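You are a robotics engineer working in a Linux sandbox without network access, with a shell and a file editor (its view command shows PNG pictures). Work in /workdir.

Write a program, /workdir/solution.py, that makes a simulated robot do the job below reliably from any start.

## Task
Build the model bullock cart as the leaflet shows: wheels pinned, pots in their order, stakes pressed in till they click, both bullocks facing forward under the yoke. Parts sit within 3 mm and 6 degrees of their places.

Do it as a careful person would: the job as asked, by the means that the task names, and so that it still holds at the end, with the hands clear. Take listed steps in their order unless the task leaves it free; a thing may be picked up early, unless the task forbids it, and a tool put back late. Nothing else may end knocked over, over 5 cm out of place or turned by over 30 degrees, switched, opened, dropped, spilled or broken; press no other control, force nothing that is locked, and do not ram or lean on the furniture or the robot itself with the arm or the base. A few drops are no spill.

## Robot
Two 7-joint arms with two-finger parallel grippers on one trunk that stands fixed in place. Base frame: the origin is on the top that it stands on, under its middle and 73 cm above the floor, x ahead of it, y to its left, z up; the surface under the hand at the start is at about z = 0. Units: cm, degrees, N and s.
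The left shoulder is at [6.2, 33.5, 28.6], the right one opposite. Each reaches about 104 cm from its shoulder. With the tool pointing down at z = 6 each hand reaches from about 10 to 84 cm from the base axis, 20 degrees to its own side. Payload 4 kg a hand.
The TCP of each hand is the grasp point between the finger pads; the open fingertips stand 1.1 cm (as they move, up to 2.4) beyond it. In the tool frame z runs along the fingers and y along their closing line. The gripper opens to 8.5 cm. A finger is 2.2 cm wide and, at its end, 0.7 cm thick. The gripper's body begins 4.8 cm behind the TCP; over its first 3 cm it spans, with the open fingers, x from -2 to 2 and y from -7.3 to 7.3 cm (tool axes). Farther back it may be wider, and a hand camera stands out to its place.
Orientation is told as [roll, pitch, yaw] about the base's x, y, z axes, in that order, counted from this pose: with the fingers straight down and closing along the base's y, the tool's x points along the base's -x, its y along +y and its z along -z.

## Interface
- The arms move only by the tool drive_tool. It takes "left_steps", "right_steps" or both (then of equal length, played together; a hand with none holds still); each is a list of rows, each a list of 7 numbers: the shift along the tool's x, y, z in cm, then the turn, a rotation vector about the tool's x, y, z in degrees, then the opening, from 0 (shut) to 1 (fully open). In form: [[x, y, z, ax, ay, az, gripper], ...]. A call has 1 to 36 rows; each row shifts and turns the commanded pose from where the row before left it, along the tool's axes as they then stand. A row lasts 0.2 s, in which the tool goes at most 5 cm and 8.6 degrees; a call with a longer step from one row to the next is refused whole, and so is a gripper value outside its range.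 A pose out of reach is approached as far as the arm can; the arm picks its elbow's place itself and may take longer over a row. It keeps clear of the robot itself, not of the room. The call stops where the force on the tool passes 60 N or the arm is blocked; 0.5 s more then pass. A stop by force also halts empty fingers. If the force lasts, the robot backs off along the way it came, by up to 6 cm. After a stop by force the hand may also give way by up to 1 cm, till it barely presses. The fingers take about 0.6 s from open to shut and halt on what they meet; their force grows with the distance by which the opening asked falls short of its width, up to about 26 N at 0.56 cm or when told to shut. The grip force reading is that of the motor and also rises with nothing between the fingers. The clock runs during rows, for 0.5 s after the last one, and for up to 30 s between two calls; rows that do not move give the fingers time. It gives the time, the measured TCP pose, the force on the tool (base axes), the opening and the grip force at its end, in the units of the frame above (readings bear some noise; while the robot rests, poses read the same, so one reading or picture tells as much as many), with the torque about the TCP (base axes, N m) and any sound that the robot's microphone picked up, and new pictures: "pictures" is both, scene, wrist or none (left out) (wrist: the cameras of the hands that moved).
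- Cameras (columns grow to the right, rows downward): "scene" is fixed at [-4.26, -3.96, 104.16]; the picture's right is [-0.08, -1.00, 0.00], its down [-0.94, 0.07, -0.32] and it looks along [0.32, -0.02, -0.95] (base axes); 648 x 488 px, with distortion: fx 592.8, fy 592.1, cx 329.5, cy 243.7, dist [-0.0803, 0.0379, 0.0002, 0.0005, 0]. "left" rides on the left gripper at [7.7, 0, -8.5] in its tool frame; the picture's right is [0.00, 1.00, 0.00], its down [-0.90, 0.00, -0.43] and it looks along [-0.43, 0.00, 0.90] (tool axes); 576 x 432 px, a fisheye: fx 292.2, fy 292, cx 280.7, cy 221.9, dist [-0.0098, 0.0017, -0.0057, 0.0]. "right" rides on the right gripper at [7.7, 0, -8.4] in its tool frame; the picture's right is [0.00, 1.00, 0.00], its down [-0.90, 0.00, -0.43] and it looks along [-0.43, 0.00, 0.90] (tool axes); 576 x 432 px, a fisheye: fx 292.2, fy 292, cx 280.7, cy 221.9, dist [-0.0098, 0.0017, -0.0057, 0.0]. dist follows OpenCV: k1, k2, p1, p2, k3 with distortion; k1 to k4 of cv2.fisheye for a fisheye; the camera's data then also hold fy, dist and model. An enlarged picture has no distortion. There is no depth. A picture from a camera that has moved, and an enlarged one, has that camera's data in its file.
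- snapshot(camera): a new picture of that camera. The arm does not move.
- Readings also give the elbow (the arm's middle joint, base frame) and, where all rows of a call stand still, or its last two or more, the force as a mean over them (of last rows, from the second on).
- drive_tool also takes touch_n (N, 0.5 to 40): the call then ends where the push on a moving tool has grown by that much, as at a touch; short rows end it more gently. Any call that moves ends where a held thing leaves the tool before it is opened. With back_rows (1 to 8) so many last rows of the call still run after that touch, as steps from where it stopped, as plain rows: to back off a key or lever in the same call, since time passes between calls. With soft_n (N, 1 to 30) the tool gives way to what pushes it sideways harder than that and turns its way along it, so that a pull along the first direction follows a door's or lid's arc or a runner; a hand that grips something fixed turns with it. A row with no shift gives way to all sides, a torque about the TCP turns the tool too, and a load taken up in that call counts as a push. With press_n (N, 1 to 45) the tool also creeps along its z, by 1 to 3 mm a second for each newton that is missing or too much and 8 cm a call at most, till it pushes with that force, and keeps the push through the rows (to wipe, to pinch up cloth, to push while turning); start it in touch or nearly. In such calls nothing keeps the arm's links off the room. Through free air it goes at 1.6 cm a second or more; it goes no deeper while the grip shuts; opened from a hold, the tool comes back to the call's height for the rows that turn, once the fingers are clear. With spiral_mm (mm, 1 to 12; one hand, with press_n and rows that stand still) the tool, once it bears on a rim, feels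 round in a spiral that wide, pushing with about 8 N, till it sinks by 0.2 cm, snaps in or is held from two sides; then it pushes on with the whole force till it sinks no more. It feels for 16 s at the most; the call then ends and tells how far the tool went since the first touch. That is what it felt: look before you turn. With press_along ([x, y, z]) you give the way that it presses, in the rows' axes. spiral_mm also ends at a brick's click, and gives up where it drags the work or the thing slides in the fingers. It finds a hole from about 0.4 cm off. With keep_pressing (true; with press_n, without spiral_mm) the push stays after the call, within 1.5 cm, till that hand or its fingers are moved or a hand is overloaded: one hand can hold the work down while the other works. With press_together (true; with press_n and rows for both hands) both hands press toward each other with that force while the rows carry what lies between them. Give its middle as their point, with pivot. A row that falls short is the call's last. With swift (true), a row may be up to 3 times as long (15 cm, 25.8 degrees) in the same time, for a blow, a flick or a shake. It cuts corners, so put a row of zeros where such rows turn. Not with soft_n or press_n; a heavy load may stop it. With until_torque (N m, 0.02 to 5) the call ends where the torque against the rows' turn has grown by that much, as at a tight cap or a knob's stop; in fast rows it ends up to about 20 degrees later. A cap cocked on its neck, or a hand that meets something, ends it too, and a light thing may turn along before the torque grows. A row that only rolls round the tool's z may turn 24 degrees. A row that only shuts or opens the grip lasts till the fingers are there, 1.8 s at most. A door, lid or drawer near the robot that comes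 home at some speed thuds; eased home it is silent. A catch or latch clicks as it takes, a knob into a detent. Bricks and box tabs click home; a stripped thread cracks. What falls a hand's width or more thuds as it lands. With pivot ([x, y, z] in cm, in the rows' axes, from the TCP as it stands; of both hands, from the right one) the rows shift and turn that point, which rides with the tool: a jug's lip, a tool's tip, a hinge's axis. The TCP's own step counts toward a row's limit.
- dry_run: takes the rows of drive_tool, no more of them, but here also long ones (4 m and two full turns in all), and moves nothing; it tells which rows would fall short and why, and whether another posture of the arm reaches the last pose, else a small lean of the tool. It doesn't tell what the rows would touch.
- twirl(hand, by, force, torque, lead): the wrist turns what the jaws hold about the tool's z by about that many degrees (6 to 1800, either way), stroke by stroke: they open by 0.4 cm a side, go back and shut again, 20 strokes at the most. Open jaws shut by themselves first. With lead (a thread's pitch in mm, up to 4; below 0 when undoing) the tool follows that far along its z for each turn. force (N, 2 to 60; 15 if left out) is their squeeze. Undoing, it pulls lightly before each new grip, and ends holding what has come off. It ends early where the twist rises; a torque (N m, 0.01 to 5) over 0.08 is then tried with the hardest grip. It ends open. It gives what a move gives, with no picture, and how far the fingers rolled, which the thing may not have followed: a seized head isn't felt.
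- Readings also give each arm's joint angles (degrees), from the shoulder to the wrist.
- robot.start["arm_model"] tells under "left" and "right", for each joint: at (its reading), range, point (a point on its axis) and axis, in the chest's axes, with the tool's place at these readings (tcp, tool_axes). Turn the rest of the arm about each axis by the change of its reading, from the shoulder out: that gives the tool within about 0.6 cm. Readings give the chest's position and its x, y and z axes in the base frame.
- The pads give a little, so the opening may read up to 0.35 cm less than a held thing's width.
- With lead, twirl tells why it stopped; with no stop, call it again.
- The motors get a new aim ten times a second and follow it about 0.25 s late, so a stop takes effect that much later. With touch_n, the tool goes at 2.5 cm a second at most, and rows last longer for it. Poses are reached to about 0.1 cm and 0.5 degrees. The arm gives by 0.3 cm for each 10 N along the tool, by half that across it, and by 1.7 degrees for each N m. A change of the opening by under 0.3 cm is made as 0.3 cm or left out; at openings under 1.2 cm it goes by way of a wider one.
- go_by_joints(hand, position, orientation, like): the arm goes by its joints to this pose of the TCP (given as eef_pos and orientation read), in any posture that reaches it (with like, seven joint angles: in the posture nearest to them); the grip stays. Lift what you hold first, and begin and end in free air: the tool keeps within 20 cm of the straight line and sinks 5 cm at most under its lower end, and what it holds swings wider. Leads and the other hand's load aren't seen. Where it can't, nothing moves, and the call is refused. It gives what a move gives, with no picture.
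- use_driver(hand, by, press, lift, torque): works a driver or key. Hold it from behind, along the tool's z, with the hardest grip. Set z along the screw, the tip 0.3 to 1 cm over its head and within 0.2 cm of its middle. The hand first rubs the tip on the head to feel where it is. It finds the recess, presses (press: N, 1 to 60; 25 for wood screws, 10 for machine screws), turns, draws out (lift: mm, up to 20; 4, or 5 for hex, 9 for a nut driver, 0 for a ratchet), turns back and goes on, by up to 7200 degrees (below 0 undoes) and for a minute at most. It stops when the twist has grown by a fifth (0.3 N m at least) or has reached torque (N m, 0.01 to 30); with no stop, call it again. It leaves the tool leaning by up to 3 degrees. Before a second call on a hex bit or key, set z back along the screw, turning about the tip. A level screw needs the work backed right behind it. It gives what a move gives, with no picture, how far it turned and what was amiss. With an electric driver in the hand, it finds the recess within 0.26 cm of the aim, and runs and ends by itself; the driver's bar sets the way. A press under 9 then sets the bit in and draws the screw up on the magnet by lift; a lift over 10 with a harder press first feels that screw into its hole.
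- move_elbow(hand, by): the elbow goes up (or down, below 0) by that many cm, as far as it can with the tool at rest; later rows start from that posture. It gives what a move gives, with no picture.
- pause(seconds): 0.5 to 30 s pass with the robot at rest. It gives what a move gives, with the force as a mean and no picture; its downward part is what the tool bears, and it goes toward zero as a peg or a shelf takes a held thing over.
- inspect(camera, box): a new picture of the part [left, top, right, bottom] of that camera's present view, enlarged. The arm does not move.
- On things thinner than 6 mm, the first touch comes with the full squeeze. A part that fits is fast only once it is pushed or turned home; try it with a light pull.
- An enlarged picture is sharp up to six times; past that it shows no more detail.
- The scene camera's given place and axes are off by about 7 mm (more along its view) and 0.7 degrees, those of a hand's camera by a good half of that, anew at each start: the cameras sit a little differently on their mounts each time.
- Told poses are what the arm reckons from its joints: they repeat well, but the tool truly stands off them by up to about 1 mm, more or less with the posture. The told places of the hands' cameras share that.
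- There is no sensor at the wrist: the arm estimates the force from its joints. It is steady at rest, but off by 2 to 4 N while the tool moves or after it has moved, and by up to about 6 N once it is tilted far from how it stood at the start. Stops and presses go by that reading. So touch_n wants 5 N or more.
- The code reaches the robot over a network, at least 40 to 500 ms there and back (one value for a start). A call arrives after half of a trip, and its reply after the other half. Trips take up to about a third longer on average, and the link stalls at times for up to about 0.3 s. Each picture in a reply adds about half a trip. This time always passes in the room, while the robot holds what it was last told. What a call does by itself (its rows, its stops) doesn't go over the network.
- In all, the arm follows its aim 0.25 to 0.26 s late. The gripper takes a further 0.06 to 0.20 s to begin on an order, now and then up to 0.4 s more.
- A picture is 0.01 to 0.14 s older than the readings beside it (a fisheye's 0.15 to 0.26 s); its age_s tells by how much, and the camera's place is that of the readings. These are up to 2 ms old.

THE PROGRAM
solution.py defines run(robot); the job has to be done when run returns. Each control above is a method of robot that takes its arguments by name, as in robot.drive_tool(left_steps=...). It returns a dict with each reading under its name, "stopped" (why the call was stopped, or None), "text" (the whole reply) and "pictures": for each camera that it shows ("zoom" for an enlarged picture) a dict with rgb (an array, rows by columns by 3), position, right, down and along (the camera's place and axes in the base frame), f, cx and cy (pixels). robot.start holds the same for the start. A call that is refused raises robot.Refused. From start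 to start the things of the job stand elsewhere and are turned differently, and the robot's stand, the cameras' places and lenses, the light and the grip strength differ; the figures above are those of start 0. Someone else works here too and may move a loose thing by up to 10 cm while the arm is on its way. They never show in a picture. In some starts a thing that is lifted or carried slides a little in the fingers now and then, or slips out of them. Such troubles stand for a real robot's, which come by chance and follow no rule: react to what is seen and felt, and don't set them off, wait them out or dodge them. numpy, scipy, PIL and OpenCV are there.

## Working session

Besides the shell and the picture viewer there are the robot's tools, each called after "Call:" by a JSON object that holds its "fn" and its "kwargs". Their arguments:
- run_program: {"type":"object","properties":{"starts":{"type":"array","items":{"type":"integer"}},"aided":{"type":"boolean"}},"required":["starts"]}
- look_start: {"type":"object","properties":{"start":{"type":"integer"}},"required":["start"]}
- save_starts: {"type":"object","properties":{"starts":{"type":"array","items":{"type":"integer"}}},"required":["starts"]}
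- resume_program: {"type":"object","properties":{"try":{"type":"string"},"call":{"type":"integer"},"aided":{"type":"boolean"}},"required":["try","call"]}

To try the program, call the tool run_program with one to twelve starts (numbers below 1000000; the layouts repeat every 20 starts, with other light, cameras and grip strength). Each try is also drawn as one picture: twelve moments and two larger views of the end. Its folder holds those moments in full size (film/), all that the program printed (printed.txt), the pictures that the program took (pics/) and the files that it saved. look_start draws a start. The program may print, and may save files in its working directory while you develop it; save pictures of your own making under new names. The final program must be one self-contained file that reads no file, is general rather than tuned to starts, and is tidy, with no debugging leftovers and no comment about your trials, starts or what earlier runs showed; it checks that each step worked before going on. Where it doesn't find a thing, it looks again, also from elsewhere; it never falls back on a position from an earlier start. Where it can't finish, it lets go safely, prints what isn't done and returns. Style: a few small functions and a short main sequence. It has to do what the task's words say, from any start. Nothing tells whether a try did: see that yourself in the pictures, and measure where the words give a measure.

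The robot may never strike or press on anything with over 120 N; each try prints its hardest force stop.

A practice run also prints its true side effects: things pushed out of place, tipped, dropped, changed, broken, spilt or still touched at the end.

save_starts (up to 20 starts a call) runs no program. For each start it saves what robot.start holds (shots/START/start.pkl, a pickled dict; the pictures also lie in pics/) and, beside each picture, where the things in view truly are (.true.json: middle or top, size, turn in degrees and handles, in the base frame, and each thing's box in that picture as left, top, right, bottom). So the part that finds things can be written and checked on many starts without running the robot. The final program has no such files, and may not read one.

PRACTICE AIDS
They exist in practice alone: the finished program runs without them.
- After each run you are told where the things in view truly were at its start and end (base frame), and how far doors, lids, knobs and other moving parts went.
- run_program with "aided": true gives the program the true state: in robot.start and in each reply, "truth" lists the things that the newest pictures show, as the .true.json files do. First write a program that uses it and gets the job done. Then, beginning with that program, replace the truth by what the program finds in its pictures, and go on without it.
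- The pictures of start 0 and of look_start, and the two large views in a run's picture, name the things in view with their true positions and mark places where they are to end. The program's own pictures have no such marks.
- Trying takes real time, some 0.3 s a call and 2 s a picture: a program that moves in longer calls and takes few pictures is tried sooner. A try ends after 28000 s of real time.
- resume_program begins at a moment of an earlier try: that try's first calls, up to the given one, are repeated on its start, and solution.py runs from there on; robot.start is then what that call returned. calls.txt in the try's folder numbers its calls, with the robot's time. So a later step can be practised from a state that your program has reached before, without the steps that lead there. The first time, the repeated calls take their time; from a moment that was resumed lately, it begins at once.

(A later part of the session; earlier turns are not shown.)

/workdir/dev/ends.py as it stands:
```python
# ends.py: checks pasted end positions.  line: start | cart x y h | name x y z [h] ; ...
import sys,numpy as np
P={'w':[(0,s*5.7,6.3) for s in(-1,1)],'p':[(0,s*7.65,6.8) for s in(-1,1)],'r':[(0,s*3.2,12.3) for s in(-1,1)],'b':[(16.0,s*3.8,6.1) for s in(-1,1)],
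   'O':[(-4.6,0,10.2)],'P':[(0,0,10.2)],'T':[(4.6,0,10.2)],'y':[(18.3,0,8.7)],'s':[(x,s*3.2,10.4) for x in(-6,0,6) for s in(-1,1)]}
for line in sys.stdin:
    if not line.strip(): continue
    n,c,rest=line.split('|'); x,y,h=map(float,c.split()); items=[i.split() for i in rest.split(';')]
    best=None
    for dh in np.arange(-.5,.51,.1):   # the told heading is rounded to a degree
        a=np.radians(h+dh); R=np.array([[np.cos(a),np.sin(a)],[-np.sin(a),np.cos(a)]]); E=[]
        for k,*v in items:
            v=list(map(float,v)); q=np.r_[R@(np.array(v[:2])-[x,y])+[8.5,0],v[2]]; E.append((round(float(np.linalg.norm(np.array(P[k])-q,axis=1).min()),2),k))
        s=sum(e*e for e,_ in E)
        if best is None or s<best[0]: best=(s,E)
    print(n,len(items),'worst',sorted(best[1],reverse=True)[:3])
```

View /workdir/runs/042_start131/film.png

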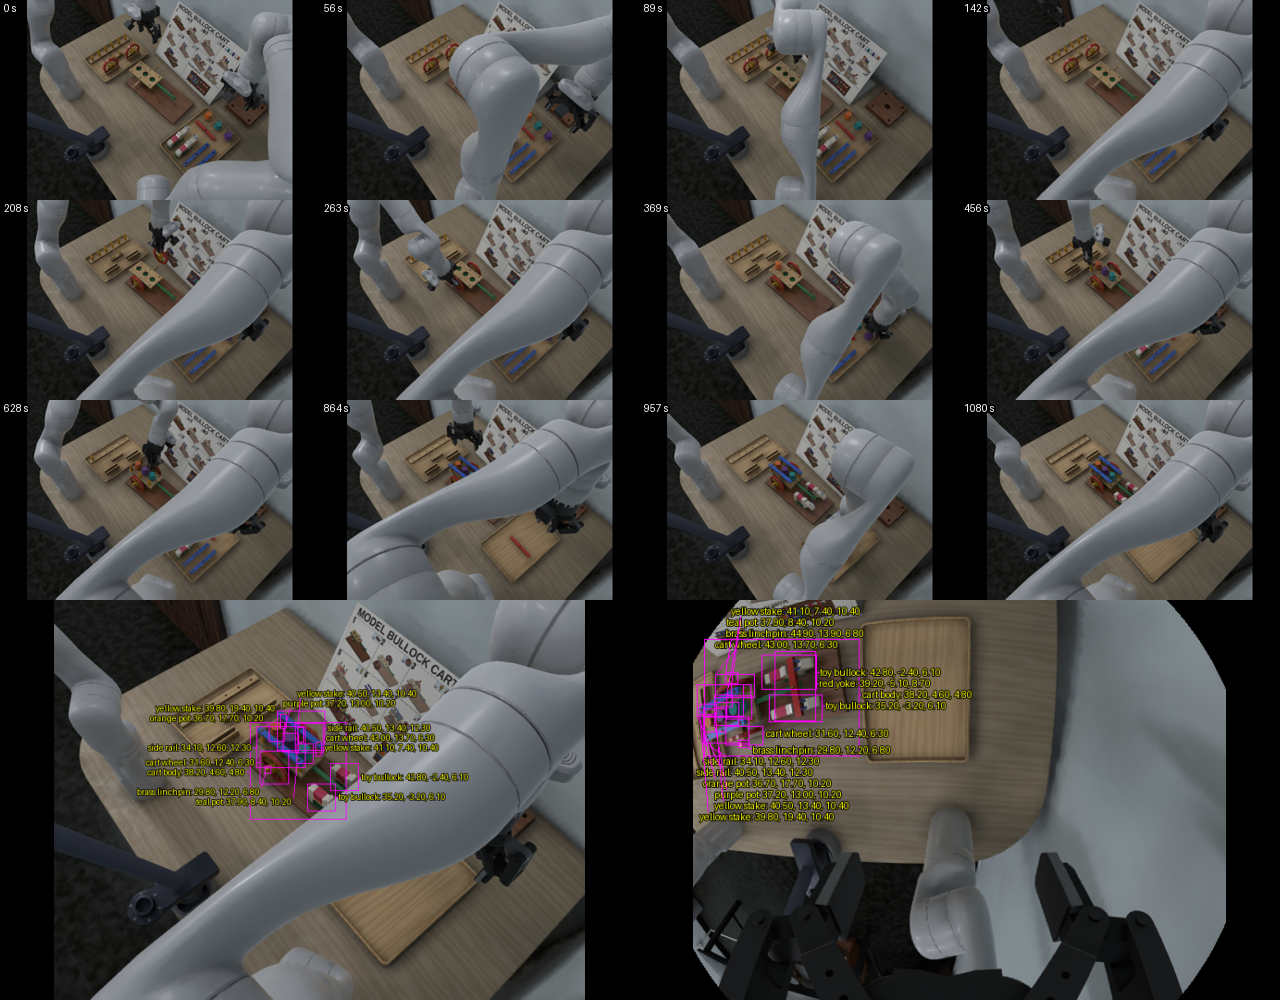

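Call:
{"fn": "run_program", "kwargs": {"starts": [120,121,122,123,124,125,126,127,128,129]}}

```text
start 120: the program ran to its end; ended at 863 s after 686 calls; force stops 0; side effects: none; picture: runs/043_start120/film.png
truly, at the start (base frame, cm): cart body middle [30.3, -5.1, 4.8], turned -90.0 degrees; cart wheel middle [21.7, 20.5, 5.1], turned -5.0 degrees; brass linchpin middle [27.0, 25.5, 2.2], turned -5.0 degrees; side rail middle [26.8, -42.2, 1.1], turned 0.0 degrees; toy bullock middle [25.4, -33.4, 5.1], turned 0.0 degrees; cart wheel middle [35.7, 19.2, 5.1], turned -5.0 degrees; brass linchpin middle [31.4, 25.1, 2.2], turned -5.0 degrees; side rail middle [26.8, -38.0, 1.1], turned 0.0 degrees; toy bullock middle [25.4, -28.2, 5.1], turned 0.0 degrees; orange pot middle [42.3, -29.0, 3.1], turned 0.0 degrees; purple pot middle [42.3, -41.4, 3.1], turned 0.0 degrees; teal pot middle [42.3, -35.2, 3.1], turned 0.0 degrees; red yoke middle [37.4, -32.7, 1.1], turned 0.0 degrees; yellow stake middle [18.9, 33.0, 3.5], turned -5.0 degrees; yellow stake middle [23.3, 32.6, 3.5], turned -5.0 degrees; yellow stake middle [27.6, 32.2, 3.5], turned -5.0 degrees
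truly, at the end (base frame, cm): cart body middle [30.2, -5.1, 4.8], turned -90.0 degrees; cart wheel middle [35.9, 3.5, 6.3], turned -90.0 degrees; brass linchpin middle [22.5, 3.4, 6.8], turned 172.0 degrees; side rail middle [26.9, 3.4, 12.3], turned 90.0 degrees; toy bullock middle [34.0, -12.5, 6.1], turned -89.0 degrees; cart wheel middle [24.5, 3.4, 6.3], turned -90.0 degrees; brass linchpin middle [37.8, 3.5, 6.8], turned -6.0 degrees; side rail middle [33.4, 3.4, 12.3], turned 91.0 degrees; toy bullock middle [26.5, -12.6, 6.1], turned -90.0 degrees; orange pot middle [30.1, 8.1, 10.2], turned 61.0 degrees; purple pot middle [30.2, 3.5, 10.2], turned 75.0 degrees; teal pot middle [30.1, -1.1, 10.2], turned 45.0 degrees; red yoke middle [30.3, -14.8, 8.7], turned -90.0 degrees; yellow stake middle [33.4, -2.5, 10.4], turned -21.0 degrees; yellow stake middle [33.4, 3.5, 10.4], turned -6.0 degrees; yellow stake middle [33.3, 9.5, 10.4], turned -44.0 degrees

start 121: the program ran to its end; ended at 811 s after 664 calls; force stops 0; side effects: none; picture: runs/043_start121/film.png
truly, at the start (base frame, cm): cart body middle [35.4, -4.0, 4.8], turned -83.0 degrees; cart wheel middle [23.8, 20.3, 5.1], turned 2.0 degrees; brass linchpin middle [28.4, 25.9, 2.2], turned 2.0 degrees; side rail middle [26.5, -42.3, 1.1], turned 3.0 degrees; toy bullock middle [24.6, -33.6, 5.1], turned 3.0 degrees; cart wheel middle [37.8, 20.7, 5.1], turned 2.0 degrees; brass linchpin middle [32.8, 26.0, 2.2], turned 2.0 degrees; side rail middle [26.2, -38.2, 1.1], turned 3.0 degrees; toy bullock middle [24.3, -28.4, 5.1], turned 3.0 degrees; orange pot middle [41.3, -28.4, 3.1], turned 3.0 degrees; purple pot middle [41.9, -40.7, 3.1], turned 3.0 degrees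; teal pot middle [41.6, -34.5, 3.1], turned 3.0 degrees; red yoke middle [36.6, -32.3, 1.1], turned 3.0 degrees; yellow stake middle [19.5, 32.3, 3.5], turned 2.0 degrees; yellow stake middle [23.8, 32.5, 3.5], turned 2.0 degrees; yellow stake middle [28.2, 32.6, 3.5], turned 2.0 degrees
truly, at the end (base frame, cm): cart body middle [35.4, -4.0, 4.8], turned -83.0 degrees; cart wheel middle [40.2, 5.1, 6.3], turned -83.0 degrees; brass linchpin middle [42.0, 5.3, 6.8], turned 9.0 degrees; side rail middle [31.3, 4.1, 12.3], turned 96.0 degrees; toy bullock middle [40.1, -11.0, 6.1], turned -83.0 degrees; cart wheel middle [28.8, 3.8, 6.3], turned -83.0 degrees; brass linchpin middle [26.9, 3.6, 6.8], turned -172.0 degrees; side rail middle [37.6, 4.7, 12.3], turned 97.0 degrees; toy bullock middle [32.6, -11.9, 6.1], turned -83.0 degrees; orange pot middle [33.9, 9.0, 10.2], turned 40.0 degrees; purple pot middle [34.4, 4.4, 10.2], turned 63.0 degrees; teal pot middle [35.0, -0.2, 10.2], turned 61.0 degrees; red yoke middle [36.6, -13.6, 8.7], turned 97.0 degrees; yellow stake middle [38.3, -1.1, 10.4], turned -7.0 degrees; yellow stake middle [37.6, 4.8, 10.4], turned -6.0 degrees; yellow stake middle [36.9, 10.8, 10.4], turned -21.0 degrees

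start 122: the program ran to its end; ended at 982 s after 673 calls; force stops 0; side effects: none; picture: runs/043_start122/film.png
truly, at the start (base frame, cm): cart body middle [35.8, -4.5, 4.8], turned 93.0 degrees; cart wheel middle [22.6, 21.0, 5.1], turned 0.0 degrees; brass linchpin middle [27.4, 26.5, 2.2], turned 0.0 degrees; side rail middle [26.0, -41.8, 1.1], turned 0.0 degrees; toy bullock middle [24.5, -33.0, 5.1], turned 0.0 degrees; cart wheel middle [36.6, 21.1, 5.1], turned 0.0 degrees; brass linchpin middle [31.8, 26.5, 2.2], turned 0.0 degrees; side rail middle [26.0, -37.6, 1.1], turned 0.0 degrees; toy bullock middle [24.5, -27.8, 5.1], turned 0.0 degrees; orange pot middle [41.5, -28.6, 3.1], turned 0.0 degrees; purple pot middle [41.5, -41.0, 3.1], turned 0.0 degrees; teal pot middle [41.5, -34.8, 3.1], turned 0.0 degrees; red yoke middle [36.6, -32.3, 1.1], turned 0.0 degrees; yellow stake middle [18.6, 33.2, 3.5], turned 0.0 degrees; yellow stake middle [23.0, 33.2, 3.5], turned 0.0 degrees; yellow stake middle [27.4, 33.2, 3.5], turned 0.0 degrees
truly, at the end (base frame, cm): cart body middle [35.8, -4.5, 4.8], turned 93.0 degrees; cart wheel middle [30.5, -13.2, 6.3], turned -87.0 degrees; brass linchpin middle [28.6, -13.3, 6.8], turned -177.0 degrees; side rail middle [39.4, -12.8, 12.3], turned -88.0 degrees; toy bullock middle [31.7, 2.8, 6.1], turned 92.0 degrees; cart wheel middle [41.9, -12.7, 6.3], turned -87.0 degrees; brass linchpin middle [43.8, -12.6, 6.8], turned 17.0 degrees; side rail middle [33.0, -13.1, 12.3], turned -88.0 degrees; toy bullock middle [39.3, 3.2, 6.1], turned 92.0 degrees; orange pot middle [36.3, -17.7, 10.2], turned 18.0 degrees; purple pot middle [36.1, -13.0, 10.2], turned 48.0 degrees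; teal pot middle [36.0, -8.4, 10.2], turned 48.0 degrees; red yoke middle [35.4, 5.4, 8.7], turned -87.0 degrees; yellow stake middle [32.7, -7.1, 10.4], turned -178.0 degrees; yellow stake middle [33.0, -13.1, 10.4], turned 176.0 degrees; yellow stake middle [33.2, -19.1, 10.4], turned -132.0 degrees

start 123: the program ran to its end; ended at 1108 s after 687 calls; force stops 0; side effects: none; picture: runs/043_start123/film.png
truly, at the start (base frame, cm): cart body middle [35.5, 0.6, 4.8], turned -96.0 degrees; cart wheel middle [29.7, 25.7, 5.1], turned 2.0 degrees; brass linchpin middle [34.3, 31.4, 2.2], turned 2.0 degrees; side rail middle [31.7, -39.5, 1.1], turned 5.0 degrees; toy bullock middle [29.5, -30.9, 5.1], turned 5.0 degrees; cart wheel middle [43.7, 26.2, 5.1], turned 2.0 degrees; brass linchpin middle [38.7, 31.5, 2.2], turned 2.0 degrees; side rail middle [31.3, -35.3, 1.1], turned 5.0 degrees; toy bullock middle [29.0, -25.7, 5.1], turned 5.0 degrees; orange pot middle [46.0, -25.1, 3.1], turned 5.0 degrees; purple pot middle [47.0, -37.4, 3.1], turned 5.0 degrees; teal pot middle [46.5, -31.2, 3.1], turned 5.0 degrees; red yoke middle [41.4, -29.2, 1.1], turned 5.0 degrees; yellow stake middle [25.3, 37.7, 3.5], turned 2.0 degrees; yellow stake middle [29.7, 37.9, 3.5], turned 2.0 degrees; yellow stake middle [34.1, 38.1, 3.5], turned 2.0 degrees
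truly, at the end (base frame, cm): cart body middle [35.6, 0.6, 4.8], turned -96.0 degrees; cart wheel middle [42.2, 8.5, 6.3], turned -96.0 degrees; brass linchpin middle [44.0, 8.3, 6.8], turned 0.0 degrees; side rail middle [33.1, 9.4, 12.3], turned 85.0 degrees; toy bullock middle [31.0, -6.5, 6.1], turned -96.0 degrees; cart wheel middle [30.7, 9.7, 6.3], turned -96.0 degrees; brass linchpin middle [28.9, 9.8, 6.8], turned 56.0 degrees; side rail middle [39.6, 8.7, 12.3], turned 84.0 degrees; toy bullock middle [38.7, -7.2, 6.1], turned -96.0 degrees; orange pot middle [36.9, 13.7, 10.2], turned 59.0 degrees; purple pot middle [36.4, 9.2, 10.2], turned 60.0 degrees; teal pot middle [35.9, 4.5, 10.2], turned 59.0 degrees; red yoke middle [34.6, -9.1, 8.7], turned -96.0 degrees; yellow stake middle [39.0, 2.8, 10.4], turned -34.0 degrees; yellow stake middle [39.6, 8.8, 10.4], turned -49.0 degrees; yellow stake middle [40.2, 14.7, 10.4], turned -4.0 degrees

start 124: the program ran to its end; ended at 1076 s after 729 calls; force stops 0; side effects: none; picture: runs/043_start124/film.png
truly, at the start (base frame, cm): cart body middle [36.1, -14.9, 4.8], turned -94.0 degrees; cart wheel middle [29.8, 9.2, 5.1], turned 5.0 degrees; brass linchpin middle [34.0, 15.1, 2.2], turned 5.0 degrees; side rail middle [31.7, -54.5, 1.1], turned 5.0 degrees; toy bullock middle [29.5, -45.8, 5.1], turned 5.0 degrees; cart wheel middle [43.7, 10.5, 5.1], turned 5.0 degrees; brass linchpin middle [38.4, 15.5, 2.2], turned 5.0 degrees; side rail middle [31.4, -50.3, 1.1], turned 5.0 degrees; toy bullock middle [29.1, -40.7, 5.1], turned 5.0 degrees; orange pot middle [46.1, -40.0, 3.1], turned 5.0 degrees; purple pot middle [47.1, -52.4, 3.1], turned 5.0 degrees; teal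 pot middle [46.6, -46.2, 3.1], turned 5.0 degrees; red yoke middle [41.5, -44.1, 1.1], turned 5.0 degrees; yellow stake middle [24.7, 21.0, 3.5], turned 5.0 degrees; yellow stake middle [29.0, 21.4, 3.5], turned 5.0 degrees; yellow stake middle [33.4, 21.8, 3.5], turned 5.0 degrees
truly, at the end (base frame, cm): cart body middle [36.2, -14.8, 4.8], turned -94.0 degrees; cart wheel middle [42.6, -6.7, 6.3], turned -94.0 degrees; brass linchpin middle [44.4, -6.9, 6.8], turned 32.0 degrees; side rail middle [33.5, -6.1, 12.3], turned 86.0 degrees; toy bullock middle [32.0, -22.1, 6.1], turned -94.0 degrees; cart wheel middle [31.1, -6.0, 6.3], turned -94.0 degrees; brass linchpin middle [29.2, -5.9, 6.8], turned 31.0 degrees; side rail middle [40.0, -6.6, 12.3], turned 86.0 degrees; toy bullock middle [39.5, -22.5, 6.1], turned -94.0 degrees; orange pot middle [37.1, -1.8, 10.2], turned 61.0 degrees; purple pot middle [36.8, -6.3, 10.2], turned 76.0 degrees; teal pot middle [36.5, -11.0, 10.2], turned 61.0 degrees; red yoke middle [35.5, -24.7, 8.7], turned 86.0 degrees; yellow stake middle [39.6, -12.6, 10.4], turned 2.0 degrees; yellow stake middle [40.0, -6.6, 10.4], turned 35.0 degrees; yellow stake middle [40.4, -0.6, 10.4], turned 34.0 degrees

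start 125: the program ran to its end; ended at 1177 s after 758 calls; force stops 0; side effects: none; picture: runs/043_start125/film.png
truly, at the start (base frame, cm): cart body middle [32.0, 0.3, 4.8], turned -102.0 degrees; cart wheel middle [24.8, 24.8, 5.1], turned 0.0 degrees; brass linchpin middle [29.6, 30.3, 2.2], turned 0.0 degrees; side rail middle [25.9, -37.3, 1.1], turned 1.0 degrees; toy bullock middle [24.3, -28.5, 5.1], turned 1.0 degrees; cart wheel middle [38.8, 24.8, 5.1], turned 0.0 degrees; brass linchpin middle [34.0, 30.3, 2.2], turned 0.0 degrees; side rail middle [25.8, -33.1, 1.1], turned 1.0 degrees; toy bullock middle [24.2, -23.3, 5.1], turned 1.0 degrees; orange pot middle [41.2, -23.9, 3.1], turned 1.0 degrees; purple pot middle [41.3, -36.3, 3.1], turned 1.0 degrees; teal pot middle [41.3, -30.1, 3.1], turned 1.0 degrees; red yoke middle [36.3, -27.6, 1.1], turned 1.0 degrees; yellow stake middle [20.8, 37.0, 3.5], turned 0.0 degrees; yellow stake middle [25.2, 37.0, 3.5], turned 0.0 degrees; yellow stake middle [29.6, 37.0, 3.5], turned 0.0 degrees
truly, at the end (base frame, cm): cart body middle [32.0, 0.3, 4.8], turned -102.0 degrees; cart wheel middle [39.4, 7.4, 6.3], turned -102.0 degrees; brass linchpin middle [41.2, 7.0, 6.8], turned -25.0 degrees; side rail middle [30.5, 9.3, 12.3], turned 78.0 degrees; toy bullock middle [34.3, -7.9, 6.1], turned -102.0 degrees; cart wheel middle [28.2, 9.8, 6.3], turned -102.0 degrees; brass linchpin middle [26.3, 10.1, 6.8], turned 169.0 degrees; side rail middle [36.8, 7.9, 12.3], turned 78.0 degrees; toy bullock middle [26.7, -6.3, 6.1], turned -102.0 degrees; orange pot middle [34.8, 13.0, 10.2], turned 64.0 degrees; purple pot middle [33.8, 8.5, 10.2], turned 63.0 degrees;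 teal pot middle [32.8, 4.1, 10.2], turned 49.0 degrees; red yoke middle [30.0, -9.4, 8.7], turned -102.0 degrees; yellow stake middle [35.7, 2.1, 10.4], turned -43.0 degrees; yellow stake middle [36.9, 7.9, 10.4], turned -42.0 degrees; yellow stake middle [38.1, 13.8, 10.4], turned -56.0 degrees
Trying again: the fingers did not get around the rail.

start 126: the program ran to its end; ended at 912 s after 733 calls; force stops 0; side effects: none; picture: runs/043_start126/film.png
truly, at the start (base frame, cm): cart body middle [37.1, -3.7, 4.8], turned -87.0 degrees; cart wheel middle [28.2, 20.7, 5.1], turned -1.0 degrees; brass linchpin middle [33.1, 26.1, 2.2], turned -1.0 degrees; side rail middle [31.3, -41.6, 1.1], turned -1.0 degrees; toy bullock middle [29.9, -32.8, 5.1], turned -1.0 degrees; cart wheel middle [42.2, 20.5, 5.1], turned -1.0 degrees; brass linchpin middle [37.5, 26.1, 2.2], turned -1.0 degrees; side rail middle [31.3, -37.4, 1.1], turned -1.0 degrees; toy bullock middle [30.0, -27.6, 5.1], turned -1.0 degrees; orange pot middle [46.9, -28.6, 3.1], turned -1.0 degrees; purple pot middle [46.8, -41.0, 3.1], turned -1.0 degrees; teal pot middle [46.8, -34.8, 3.1], turned -1.0 degrees; red yoke middle [42.0, -32.2, 1.1], turned -1.0 degrees; yellow stake middle [24.5, 33.0, 3.5], turned -1.0 degrees; yellow stake middle [28.9, 32.9, 3.5], turned -1.0 degrees; yellow stake middle [33.3, 32.8, 3.5], turned -1.0 degrees
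truly, at the end (base frame, cm): cart body middle [37.1, -3.7, 4.8], turned -87.0 degrees; cart wheel middle [42.4, 5.0, 6.3], turned -87.0 degrees; brass linchpin middle [44.2, 5.1, 6.8], turned 17.0 degrees; side rail middle [33.5, 4.6, 12.3], turned 93.0 degrees; toy bullock middle [41.2, -11.0, 6.1], turned -88.0 degrees; cart wheel middle [31.0, 4.5, 6.3], turned -87.0 degrees; brass linchpin middle [29.0, 4.4, 6.8], turned -42.0 degrees; side rail middle [39.8, 4.9, 12.3], turned 92.0 degrees; toy bullock middle [33.6, -11.4, 6.1], turned -87.0 degrees; orange pot middle [36.6, 9.3, 10.2], turned 46.0 degrees; purple pot middle [36.6, 4.7, 10.2], turned 62.0 degrees; teal pot middle [36.9, 0.1, 10.2], turned 47.0 degrees; red yoke middle [37.5, -13.5, 8.7], turned -87.0 degrees; yellow stake middle [40.2, -1.1, 10.4], turned 2.0 degrees; yellow stake middle [39.9, 4.9, 10.4], turned -43.0 degrees; yellow stake middle [39.6, 10.9, 10.4], turned 18.0 degrees
Trying again: the wheel slipped from the left hand's grip.

start 127: the program ran to its end; ended at 861 s after 713 calls; force stops 0; side effects: none; picture: runs/043_start127/film.png
truly, at the start (base frame, cm): cart body middle [38.0, -13.1, 4.8], turned -90.0 degrees; cart wheel middle [27.6, 10.5, 5.1], turned -1.0 degrees; brass linchpin middle [32.5, 15.9, 2.2], turned -1.0 degrees; side rail middle [31.4, -54.5, 1.1], turned 7.0 degrees; toy bullock middle [29.0, -45.9, 5.1], turned 7.0 degrees; cart wheel middle [41.6, 10.2, 5.1], turned -1.0 degrees; brass linchpin middle [36.9, 15.8, 2.2], turned -1.0 degrees; side rail middle [30.9, -50.3, 1.1], turned 7.0 degrees; toy bullock middle [28.4, -40.7, 5.1], turned 7.0 degrees; orange pot middle [45.3, -39.6, 3.1], turned 7.0 degrees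; purple pot middle [46.7, -51.9, 3.1], turned 7.0 degrees; teal pot middle [46.0, -45.7, 3.1], turned 7.0 degrees; red yoke middle [40.9, -43.8, 1.1], turned 7.0 degrees; yellow stake middle [23.8, 22.7, 3.5], turned -1.0 degrees; yellow stake middle [28.2, 22.7, 3.5], turned -1.0 degrees; yellow stake middle [32.6, 22.6, 3.5], turned -1.0 degrees
truly, at the end (base frame, cm): cart body middle [38.0, -13.0, 4.8], turned -90.0 degrees; cart wheel middle [43.7, -4.5, 6.3], turned -90.0 degrees; brass linchpin middle [30.4, -4.5, 6.8], turned -166.0 degrees; side rail middle [34.8, -4.5, 12.3], turned 90.0 degrees; toy bullock middle [34.3, -20.5, 6.1], turned -89.0 degrees; cart wheel middle [32.3, -4.6, 6.3], turned -90.0 degrees; brass linchpin middle [45.6, -4.5, 6.8], turned 28.0 degrees; side rail middle [41.2, -4.6, 12.3], turned 90.0 degrees; toy bullock middle [41.8, -20.5, 6.1], turned -89.0 degrees; orange pot middle [38.0, 0.1, 10.2], turned 67.0 degrees; purple pot middle [38.1, -4.5, 10.2], turned 81.0 degrees; teal pot middle [38.1, -9.1, 10.2], turned 52.0 degrees; red yoke middle [38.0, -22.8, 8.7], turned 90.0 degrees; yellow stake middle [41.2, -10.5, 10.4], turned 14.0 degrees; yellow stake middle [41.2, -4.5, 10.4], turned -4.0 degrees; yellow stake middle [41.2, 1.5, 10.4], turned 14.0 degrees

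start 128: the program ran to its end; ended at 877 s after 650 calls; force stops 0; side effects: none; picture: runs/043_start128/film.png
truly, at the start (base frame, cm): cart body middle [34.5, -10.2, 4.8], turned -84.0 degrees; cart wheel middle [22.3, 14.8, 5.1], turned -3.0 degrees; brass linchpin middle [27.4, 20.1, 2.2], turned -3.0 degrees; side rail middle [26.8, -47.2, 1.1], turned 0.0 degrees; toy bullock middle [25.4, -38.4, 5.1], turned 0.0 degrees; cart wheel middle [36.3, 14.1, 5.1], turned -3.0 degrees; brass linchpin middle [31.8, 19.8, 2.2], turned -3.0 degrees; side rail middle [26.8, -43.0, 1.1], turned 0.0 degrees; toy bullock middle [25.4, -33.2, 5.1], turned 0.0 degrees; orange pot middle [42.3, -34.0, 3.1], turned 0.0 degrees; purple pot middle [42.3, -46.4, 3.1], turned 0.0 degrees; teal pot middle [42.3, -40.2, 3.1], turned 0.0 degrees; red yoke middle [37.4, -37.7, 1.1], turned 0.0 degrees; yellow stake middle [19.0, 27.2, 3.5], turned -3.0 degrees; yellow stake middle [23.4, 27.0, 3.5], turned -3.0 degrees; yellow stake middle [27.8, 26.7, 3.5], turned -3.0 degrees
truly, at the end (base frame, cm): cart body middle [34.5, -10.2, 4.8], turned -84.0 degrees; cart wheel middle [39.4, -1.1, 6.3], turned -84.0 degrees; brass linchpin middle [26.0, -2.6, 6.8], turned -162.0 degrees; side rail middle [30.4, -2.1, 12.3], turned 96.0 degrees; toy bullock middle [31.5, -18.0, 6.1], turned -84.0 degrees; cart wheel middle [27.9, -2.3, 6.3], turned -84.0 degrees; brass linchpin middle [41.2, -0.9, 6.8], turned 33.0 degrees; side rail middle [36.8, -1.4, 12.3], turned 96.0 degrees; toy bullock middle [39.1, -17.3, 6.1], turned -84.0 degrees; orange pot middle [33.1, 2.8, 10.2], turned 51.0 degrees; purple pot middle [33.6, -1.7, 10.2], turned 66.0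 degrees; teal pot middle [34.0, -6.4, 10.2], turned 65.0 degrees; red yoke middle [35.6, -19.8, 8.7], turned 96.0 degrees; yellow stake middle [37.4, -7.3, 10.4], turned 2.0 degrees; yellow stake middle [36.7, -1.4, 10.4], turned 3.0 degrees; yellow stake middle [36.1, 4.6, 10.4], turned -12.0 degrees

start 129: the program ran to its end; ended at 974 s after 686 calls; force stops 0; side effects: none; picture: runs/043_start129/film.png
truly, at the start (base frame, cm): cart body middle [28.5, -15.0, 4.8], turned -82.0 degrees; cart wheel middle [17.8, 11.3, 5.1], turned -4.0 degrees; brass linchpin middle [22.9, 16.4, 2.2], turned -4.0 degrees; side rail middle [21.8, -52.2, 1.1], turned 0.0 degrees; toy bullock middle [20.4, -43.4, 5.1], turned 0.0 degrees; cart wheel middle [31.7, 10.3, 5.1], turned -4.0 degrees; brass linchpin middle [27.3, 16.1, 2.2], turned -4.0 degrees; side rail middle [21.8, -48.0, 1.1], turned 0.0 degrees; toy bullock middle [20.4, -38.2, 5.1], turned 0.0 degrees; orange pot middle [37.3, -39.0, 3.1], turned 0.0 degrees; purple pot middle [37.3, -51.4, 3.1], turned 0.0 degrees; teal pot middle [37.3, -45.2, 3.1], turned 0.0 degrees; red yoke middle [32.4, -42.7, 1.1], turned 0.0 degrees; yellow stake middle [14.6, 23.7, 3.5], turned -4.0 degrees; yellow stake middle [19.0, 23.4, 3.5], turned -4.0 degrees; yellow stake middle [23.4, 23.1, 3.5], turned -4.0 degrees
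truly, at the end (base frame, cm): cart body middle [28.5, -15.0, 4.8], turned -82.0 degrees; cart wheel middle [33.0, -5.8, 6.3], turned -82.0 degrees; brass linchpin middle [35.0, -5.5, 6.8], turned 33.0 degrees; side rail middle [24.3, -7.0, 12.3], turned 98.0 degrees; toy bullock middle [25.8, -23.1, 6.1], turned -82.0 degrees; cart wheel middle [21.7, -7.3, 6.3], turned -82.0 degrees; brass linchpin middle [19.8, -7.6, 6.8], turned -131.0 degrees; side rail middle [30.5, -6.1, 12.3], turned 98.0 degrees; toy bullock middle [33.4, -21.9, 6.1], turned -82.0 degrees; orange pot middle [26.6, -1.9, 10.2], turned 68.0 degrees; purple pot middle [27.4, -6.6, 10.2], turned 83.0 degrees; teal pot middle [28.0, -11.1, 10.2], turned 67.0 degrees; red yoke middle [29.9, -24.7, 8.7], turned 98.0 degrees; yellow stake middle [31.4, -12.1, 10.4], turned 33.0 degrees; yellow stake middle [30.5, -6.1, 10.4], turned 34.0 degrees; yellow stake middle [29.7, -0.2, 10.4], turned 19.0 degrees
```

```bash
cd /workdir; cmp solution.py runs/043_start120/solution.py && echo same file; python3 dev/ends.py <<'E'
131|38.2 4.6 -84|w 43.0 13.7 6.3;p 29.8 12.2 6.8;r 34.1 12.6 12.3;b 42.8 -2.4 6.1;w 31.6 12.4 6.3;p 44.9 13.9 6.8;r 40.5 13.4 12.3;b 35.2 -3.2 6.1;O 36.7 17.7 10.2;P 37.2 13.0 10.2;T 37.9 8.4 10.2;y 39.2 -5.1 8.7;s 41.1 7.4 10.4;s 40.5 13.4 10.4;s 39.8 19.4 10.4
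120|30.2 -5.1 -90|w 35.9 3.5 6.3;p 22.5 3.4 6.8;r 26.9 3.4 12.3;b 34.0 -12.5 6.1;w 24.5 3.4 6.3;p 37.8 3.5 6.8;r 33.4 3.4 12.3;b 26.5 -12.6 6.1;O 30.1 8.1 10.2;P 30.2 3.5 10.2;T 30.1 -1.1 10.2;y 30.3 -14.8 8.7;s 33.4 -2.5 10.4;s 33.4 3.5 10.4;s 33.3 9.5 10.4
121|35.4 -4.0 -83|w 40.2 5.1 6.3;p 42.0 5.3 6.8;r 31.3 4.1 12.3;b 40.1 -11.0 6.1;w 28.8 3.8 6.3;p 26.9 3.6 6.8;r 37.6 4.7 12.3;b 32.6 -11.9 6.1;O 33.9 9.0 10.2;P 34.4 4.4 10.2;T 35.0 -0.2 10.2;y 36.6 -13.6 8.7;s 38.3 -1.1 10.4;s 37.6 4.8 10.4;s 36.9 10.8 10.4
122|35.8 -4.5 93|w 30.5 -13.2 6.3;p 28.6 -13.3 6.8;r 39.4 -12.8 12.3;b 31.7 2.8 6.1;w 41.9 -12.7 6.3;p 43.8 -12.6 6.8;r 33.0 -13.1 12.3;b 39.3 3.2 6.1;O 36.3 -17.7 10.2;P 36.1 -13.0 10.2;T 36.0 -8.4 10.2;y 35.4 5.4 8.7;s 32.7 -7.1 10.4;s 33.0 -13.1 10.4;s 33.2 -19.1 10.4
123|35.6 0.6 -96|w 42.2 8.5 6.3;p 44.0 8.3 6.8;r 33.1 9.4 12.3;b 31.0 -6.5 6.1;w 30.7 9.7 6.3;p 28.9 9.8 6.8;r 39.6 8.7 12.3;b 38.7 -7.2 6.1;O 36.9 13.7 10.2;P 36.4 9.2 10.2;T 35.9 4.5 10.2;y 34.6 -9.1 8.7;s 39.0 2.8 10.4;s 39.6 8.8 10.4;s 40.2 14.7 10.4
124|36.2 -14.8 -94|w 42.6 -6.7 6.3;p 44.4 -6.9 6.8;r 33.5 -6.1 12.3;b 32.0 -22.1 6.1;w 31.1 -6.0 6.3;p 29.2 -5.9 6.8;r 40.0 -6.6 12.3;b 39.5 -22.5 6.1;O 37.1 -1.8 10.2;P 36.8 -6.3 10.2;T 36.5 -11.0 10.2;y 35.5 -24.7 8.7;s 39.6 -12.6 10.4;s 40.0 -6.6 10.4;s 40.4 -0.6 10.4
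125|32.0 0.3 -102|w 39.4 7.4 6.3;p 41.2 7.0 6.8;r 30.5 9.3 12.3;b 34.3 -7.9 6.1;w 28.2 9.8 6.3;p 26.3 10.1 6.8;r 36.8 7.9 12.3;b 26.7 -6.3 6.1;O 34.8 13.0 10.2;P 33.8 8.5 10.2;T 32.8 4.1 10.2;y 30.0 -9.4 8.7;s 35.7 2.1 10.4;s 36.9 7.9 10.4;s 38.1 13.8 10.4
126|37.1 -3.7 -87|w 42.4 5.0 6.3;p 44.2 5.1 6.8;r 33.5 4.6 12.3;b 41.2 -11.0 6.1;w 31.0 4.5 6.3;p 29.0 4.4 6.8;r 39.8 4.9 12.3;b 33.6 -11.4 6.1;O 36.6 9.3 10.2;P 36.6 4.7 10.2;T 36.9 0.1 10.2;y 37.5 -13.5 8.7;s 40.2 -1.1 10.4;s 39.9 4.9 10.4;s 39.6 10.9 10.4
127|38.0 -13.0 -90|w 43.7 -4.5 6.3;p 30.4 -4.5 6.8;r 34.8 -4.5 12.3;b 34.3 -20.5 6.1;w 32.3 -4.6 6.3;p 45.6 -4.5 6.8;r 41.2 -4.6 12.3;b 41.8 -20.5 6.1;O 38.0 0.1 10.2;P 38.1 -4.5 10.2;T 38.1 -9.1 10.2;y 38.0 -22.8 8.7;s 41.2 -10.5 10.4;s 41.2 -4.5 10.4;s 41.2 1.5 10.4
128|34.5 -10.2 -84|w 39.4 -1.1 6.3;p 26.0 -2.6 6.8;r 30.4 -2.1 12.3;b 31.5 -18.0 6.1;w 27.9 -2.3 6.3;p 41.2 -0.9 6.8;r 36.8 -1.4 12.3;b 39.1 -17.3 6.1;O 33.1 2.8 10.2;P 33.6 -1.7 10.2;T 34.0 -6.4 10.2;y 35.6 -19.8 8.7;s 37.4 -7.3 10.4;s 36.7 -1.4 10.4;s 36.1 4.6 10.4
129|28.5 -15.0 -82|w 33.0 -5.8 6.3;p 35.0 -5.5 6.8;r 24.3 -7.0 12.3;b 25.8 -23.1 6.1;w 21.7 -7.3 6.3;p 19.8 -7.6 6.8;r 30.5 -6.1 12.3;b 33.4 -21.9 6.1;O 26.6 -1.9 10.2;P 27.4 -6.6 10.2;T 28.0 -11.1 10.2;y 29.9 -24.7 8.7;s 31.4 -12.1 10.4;s 30.5 -6.1 10.4;s 29.7 -0.2 10.4
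E
python3 - <<'E'
import glob,json,cv2,numpy as np
ims=[]
for n in range(120,130):
    fs=sorted(glob.glob(f'/workdir/runs/043_start{n}/pics/*.png'),key=lambda f:int(f.split('/')[-1].split('_')[0]))
    f=[f for f in fs if 'zoom' not in f][-5]
    im=cv2.imread(f)[0:340,90:490]; im=cv2.convertScaleAbs(im,alpha=110/im.mean()); cv2.putText(im,str(n),(5,22),0,0.8,(0,255,255),2); ims.append(im)
ims+=[0*ims[0]]*2
cv2.imwrite('/workdir/v/pic.png',np.vstack([np.hstack(ims[k:k+4]) for k in (0,4,8)]))
E
awk 'length>120' solution.py | wc -l; grep -nE "open\(|pickle|truth|start [0-9]|TODO|debug" solution.py
```

```text
same file
131 15 worst [(0.14, 'T'), (0.13, 'p'), (0.11, 'O')]
120 15 worst [(0.12, 'T'), (0.12, 'P'), (0.1, 'y')]
121 15 worst [(0.15, 'y'), (0.11, 'w'), (0.11, 'r')]
122 15 worst [(0.13, 'O'), (0.11, 'y'), (0.08, 'p')]
123 15 worst [(0.15, 'r'), (0.14, 'P'), (0.1, 'w')]
124 15 worst [(0.14, 'b'), (0.12, 'y'), (0.12, 'w')]
125 15 worst [(0.15, 'b'), (0.15, 'O'), (0.13, 'P')]
126 15 worst [(0.15, 'p'), (0.14, 'O'), (0.13, 'P')]
127 15 worst [(0.1, 'w'), (0.1, 'r'), (0.1, 'b')]
128 15 worst [(0.16, 'w'), (0.15, 'y'), (0.11, 'T')]
129 15 worst [(0.17, 'O'), (0.16, 'b'), (0.12, 'r')]
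0
```

View /workdir/v/pic.png

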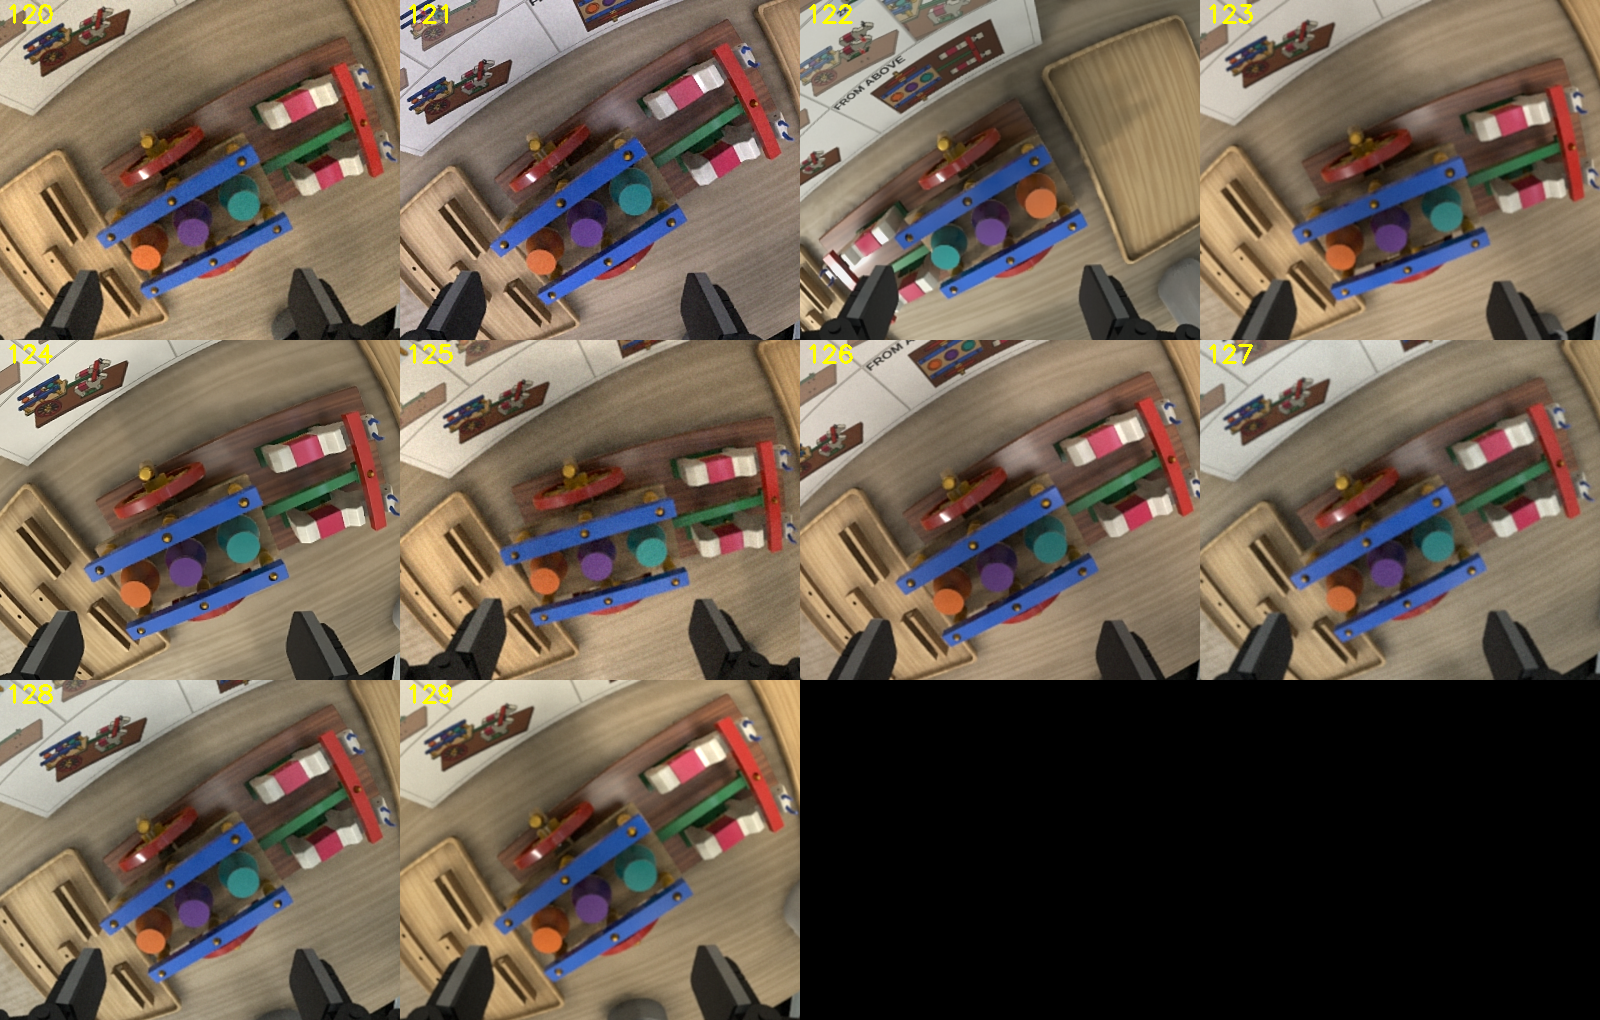

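View /workdir/runs/043_start126/film.png

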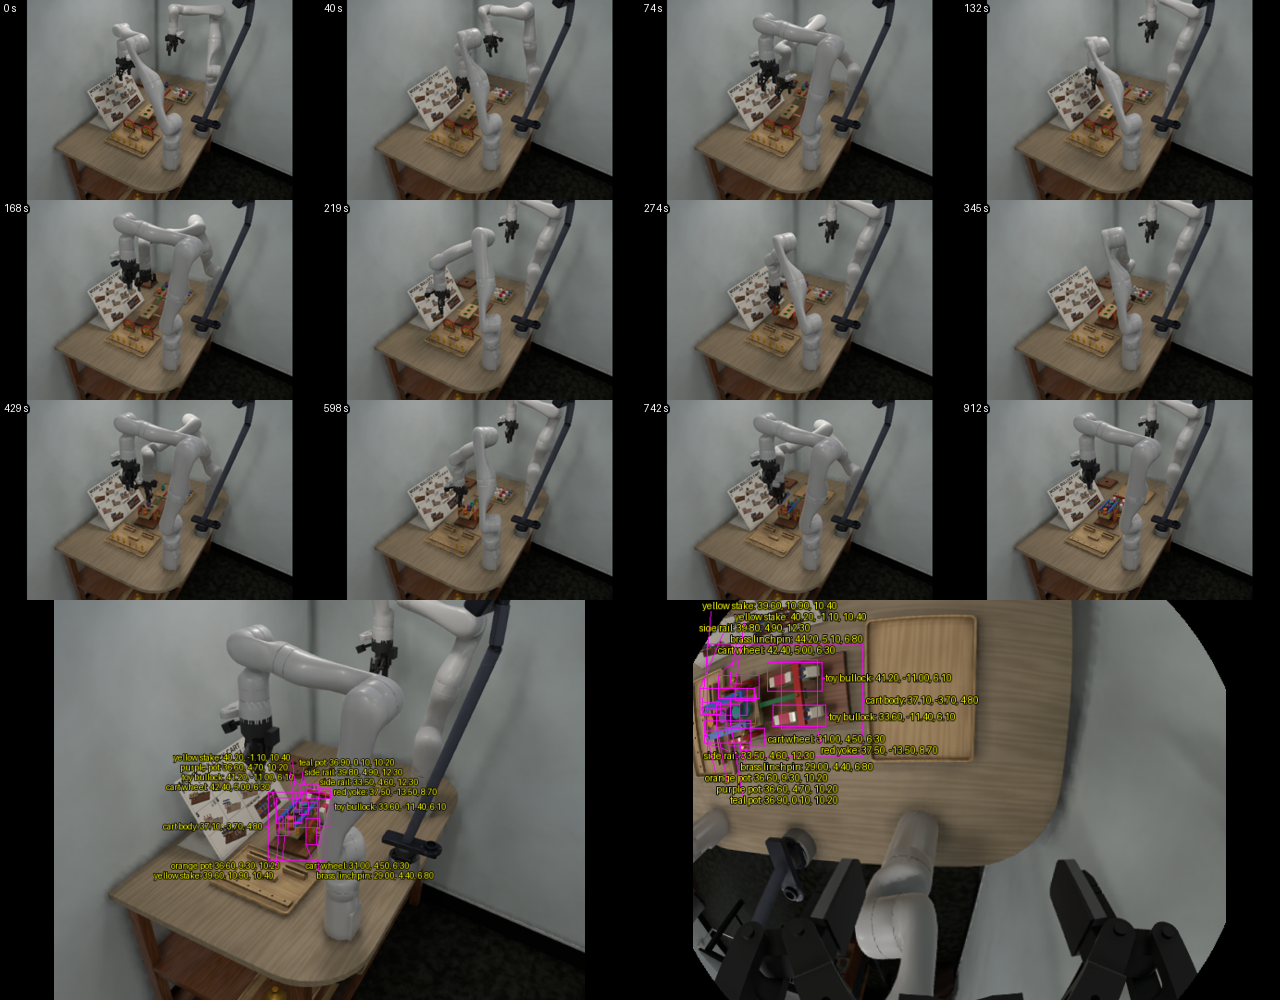

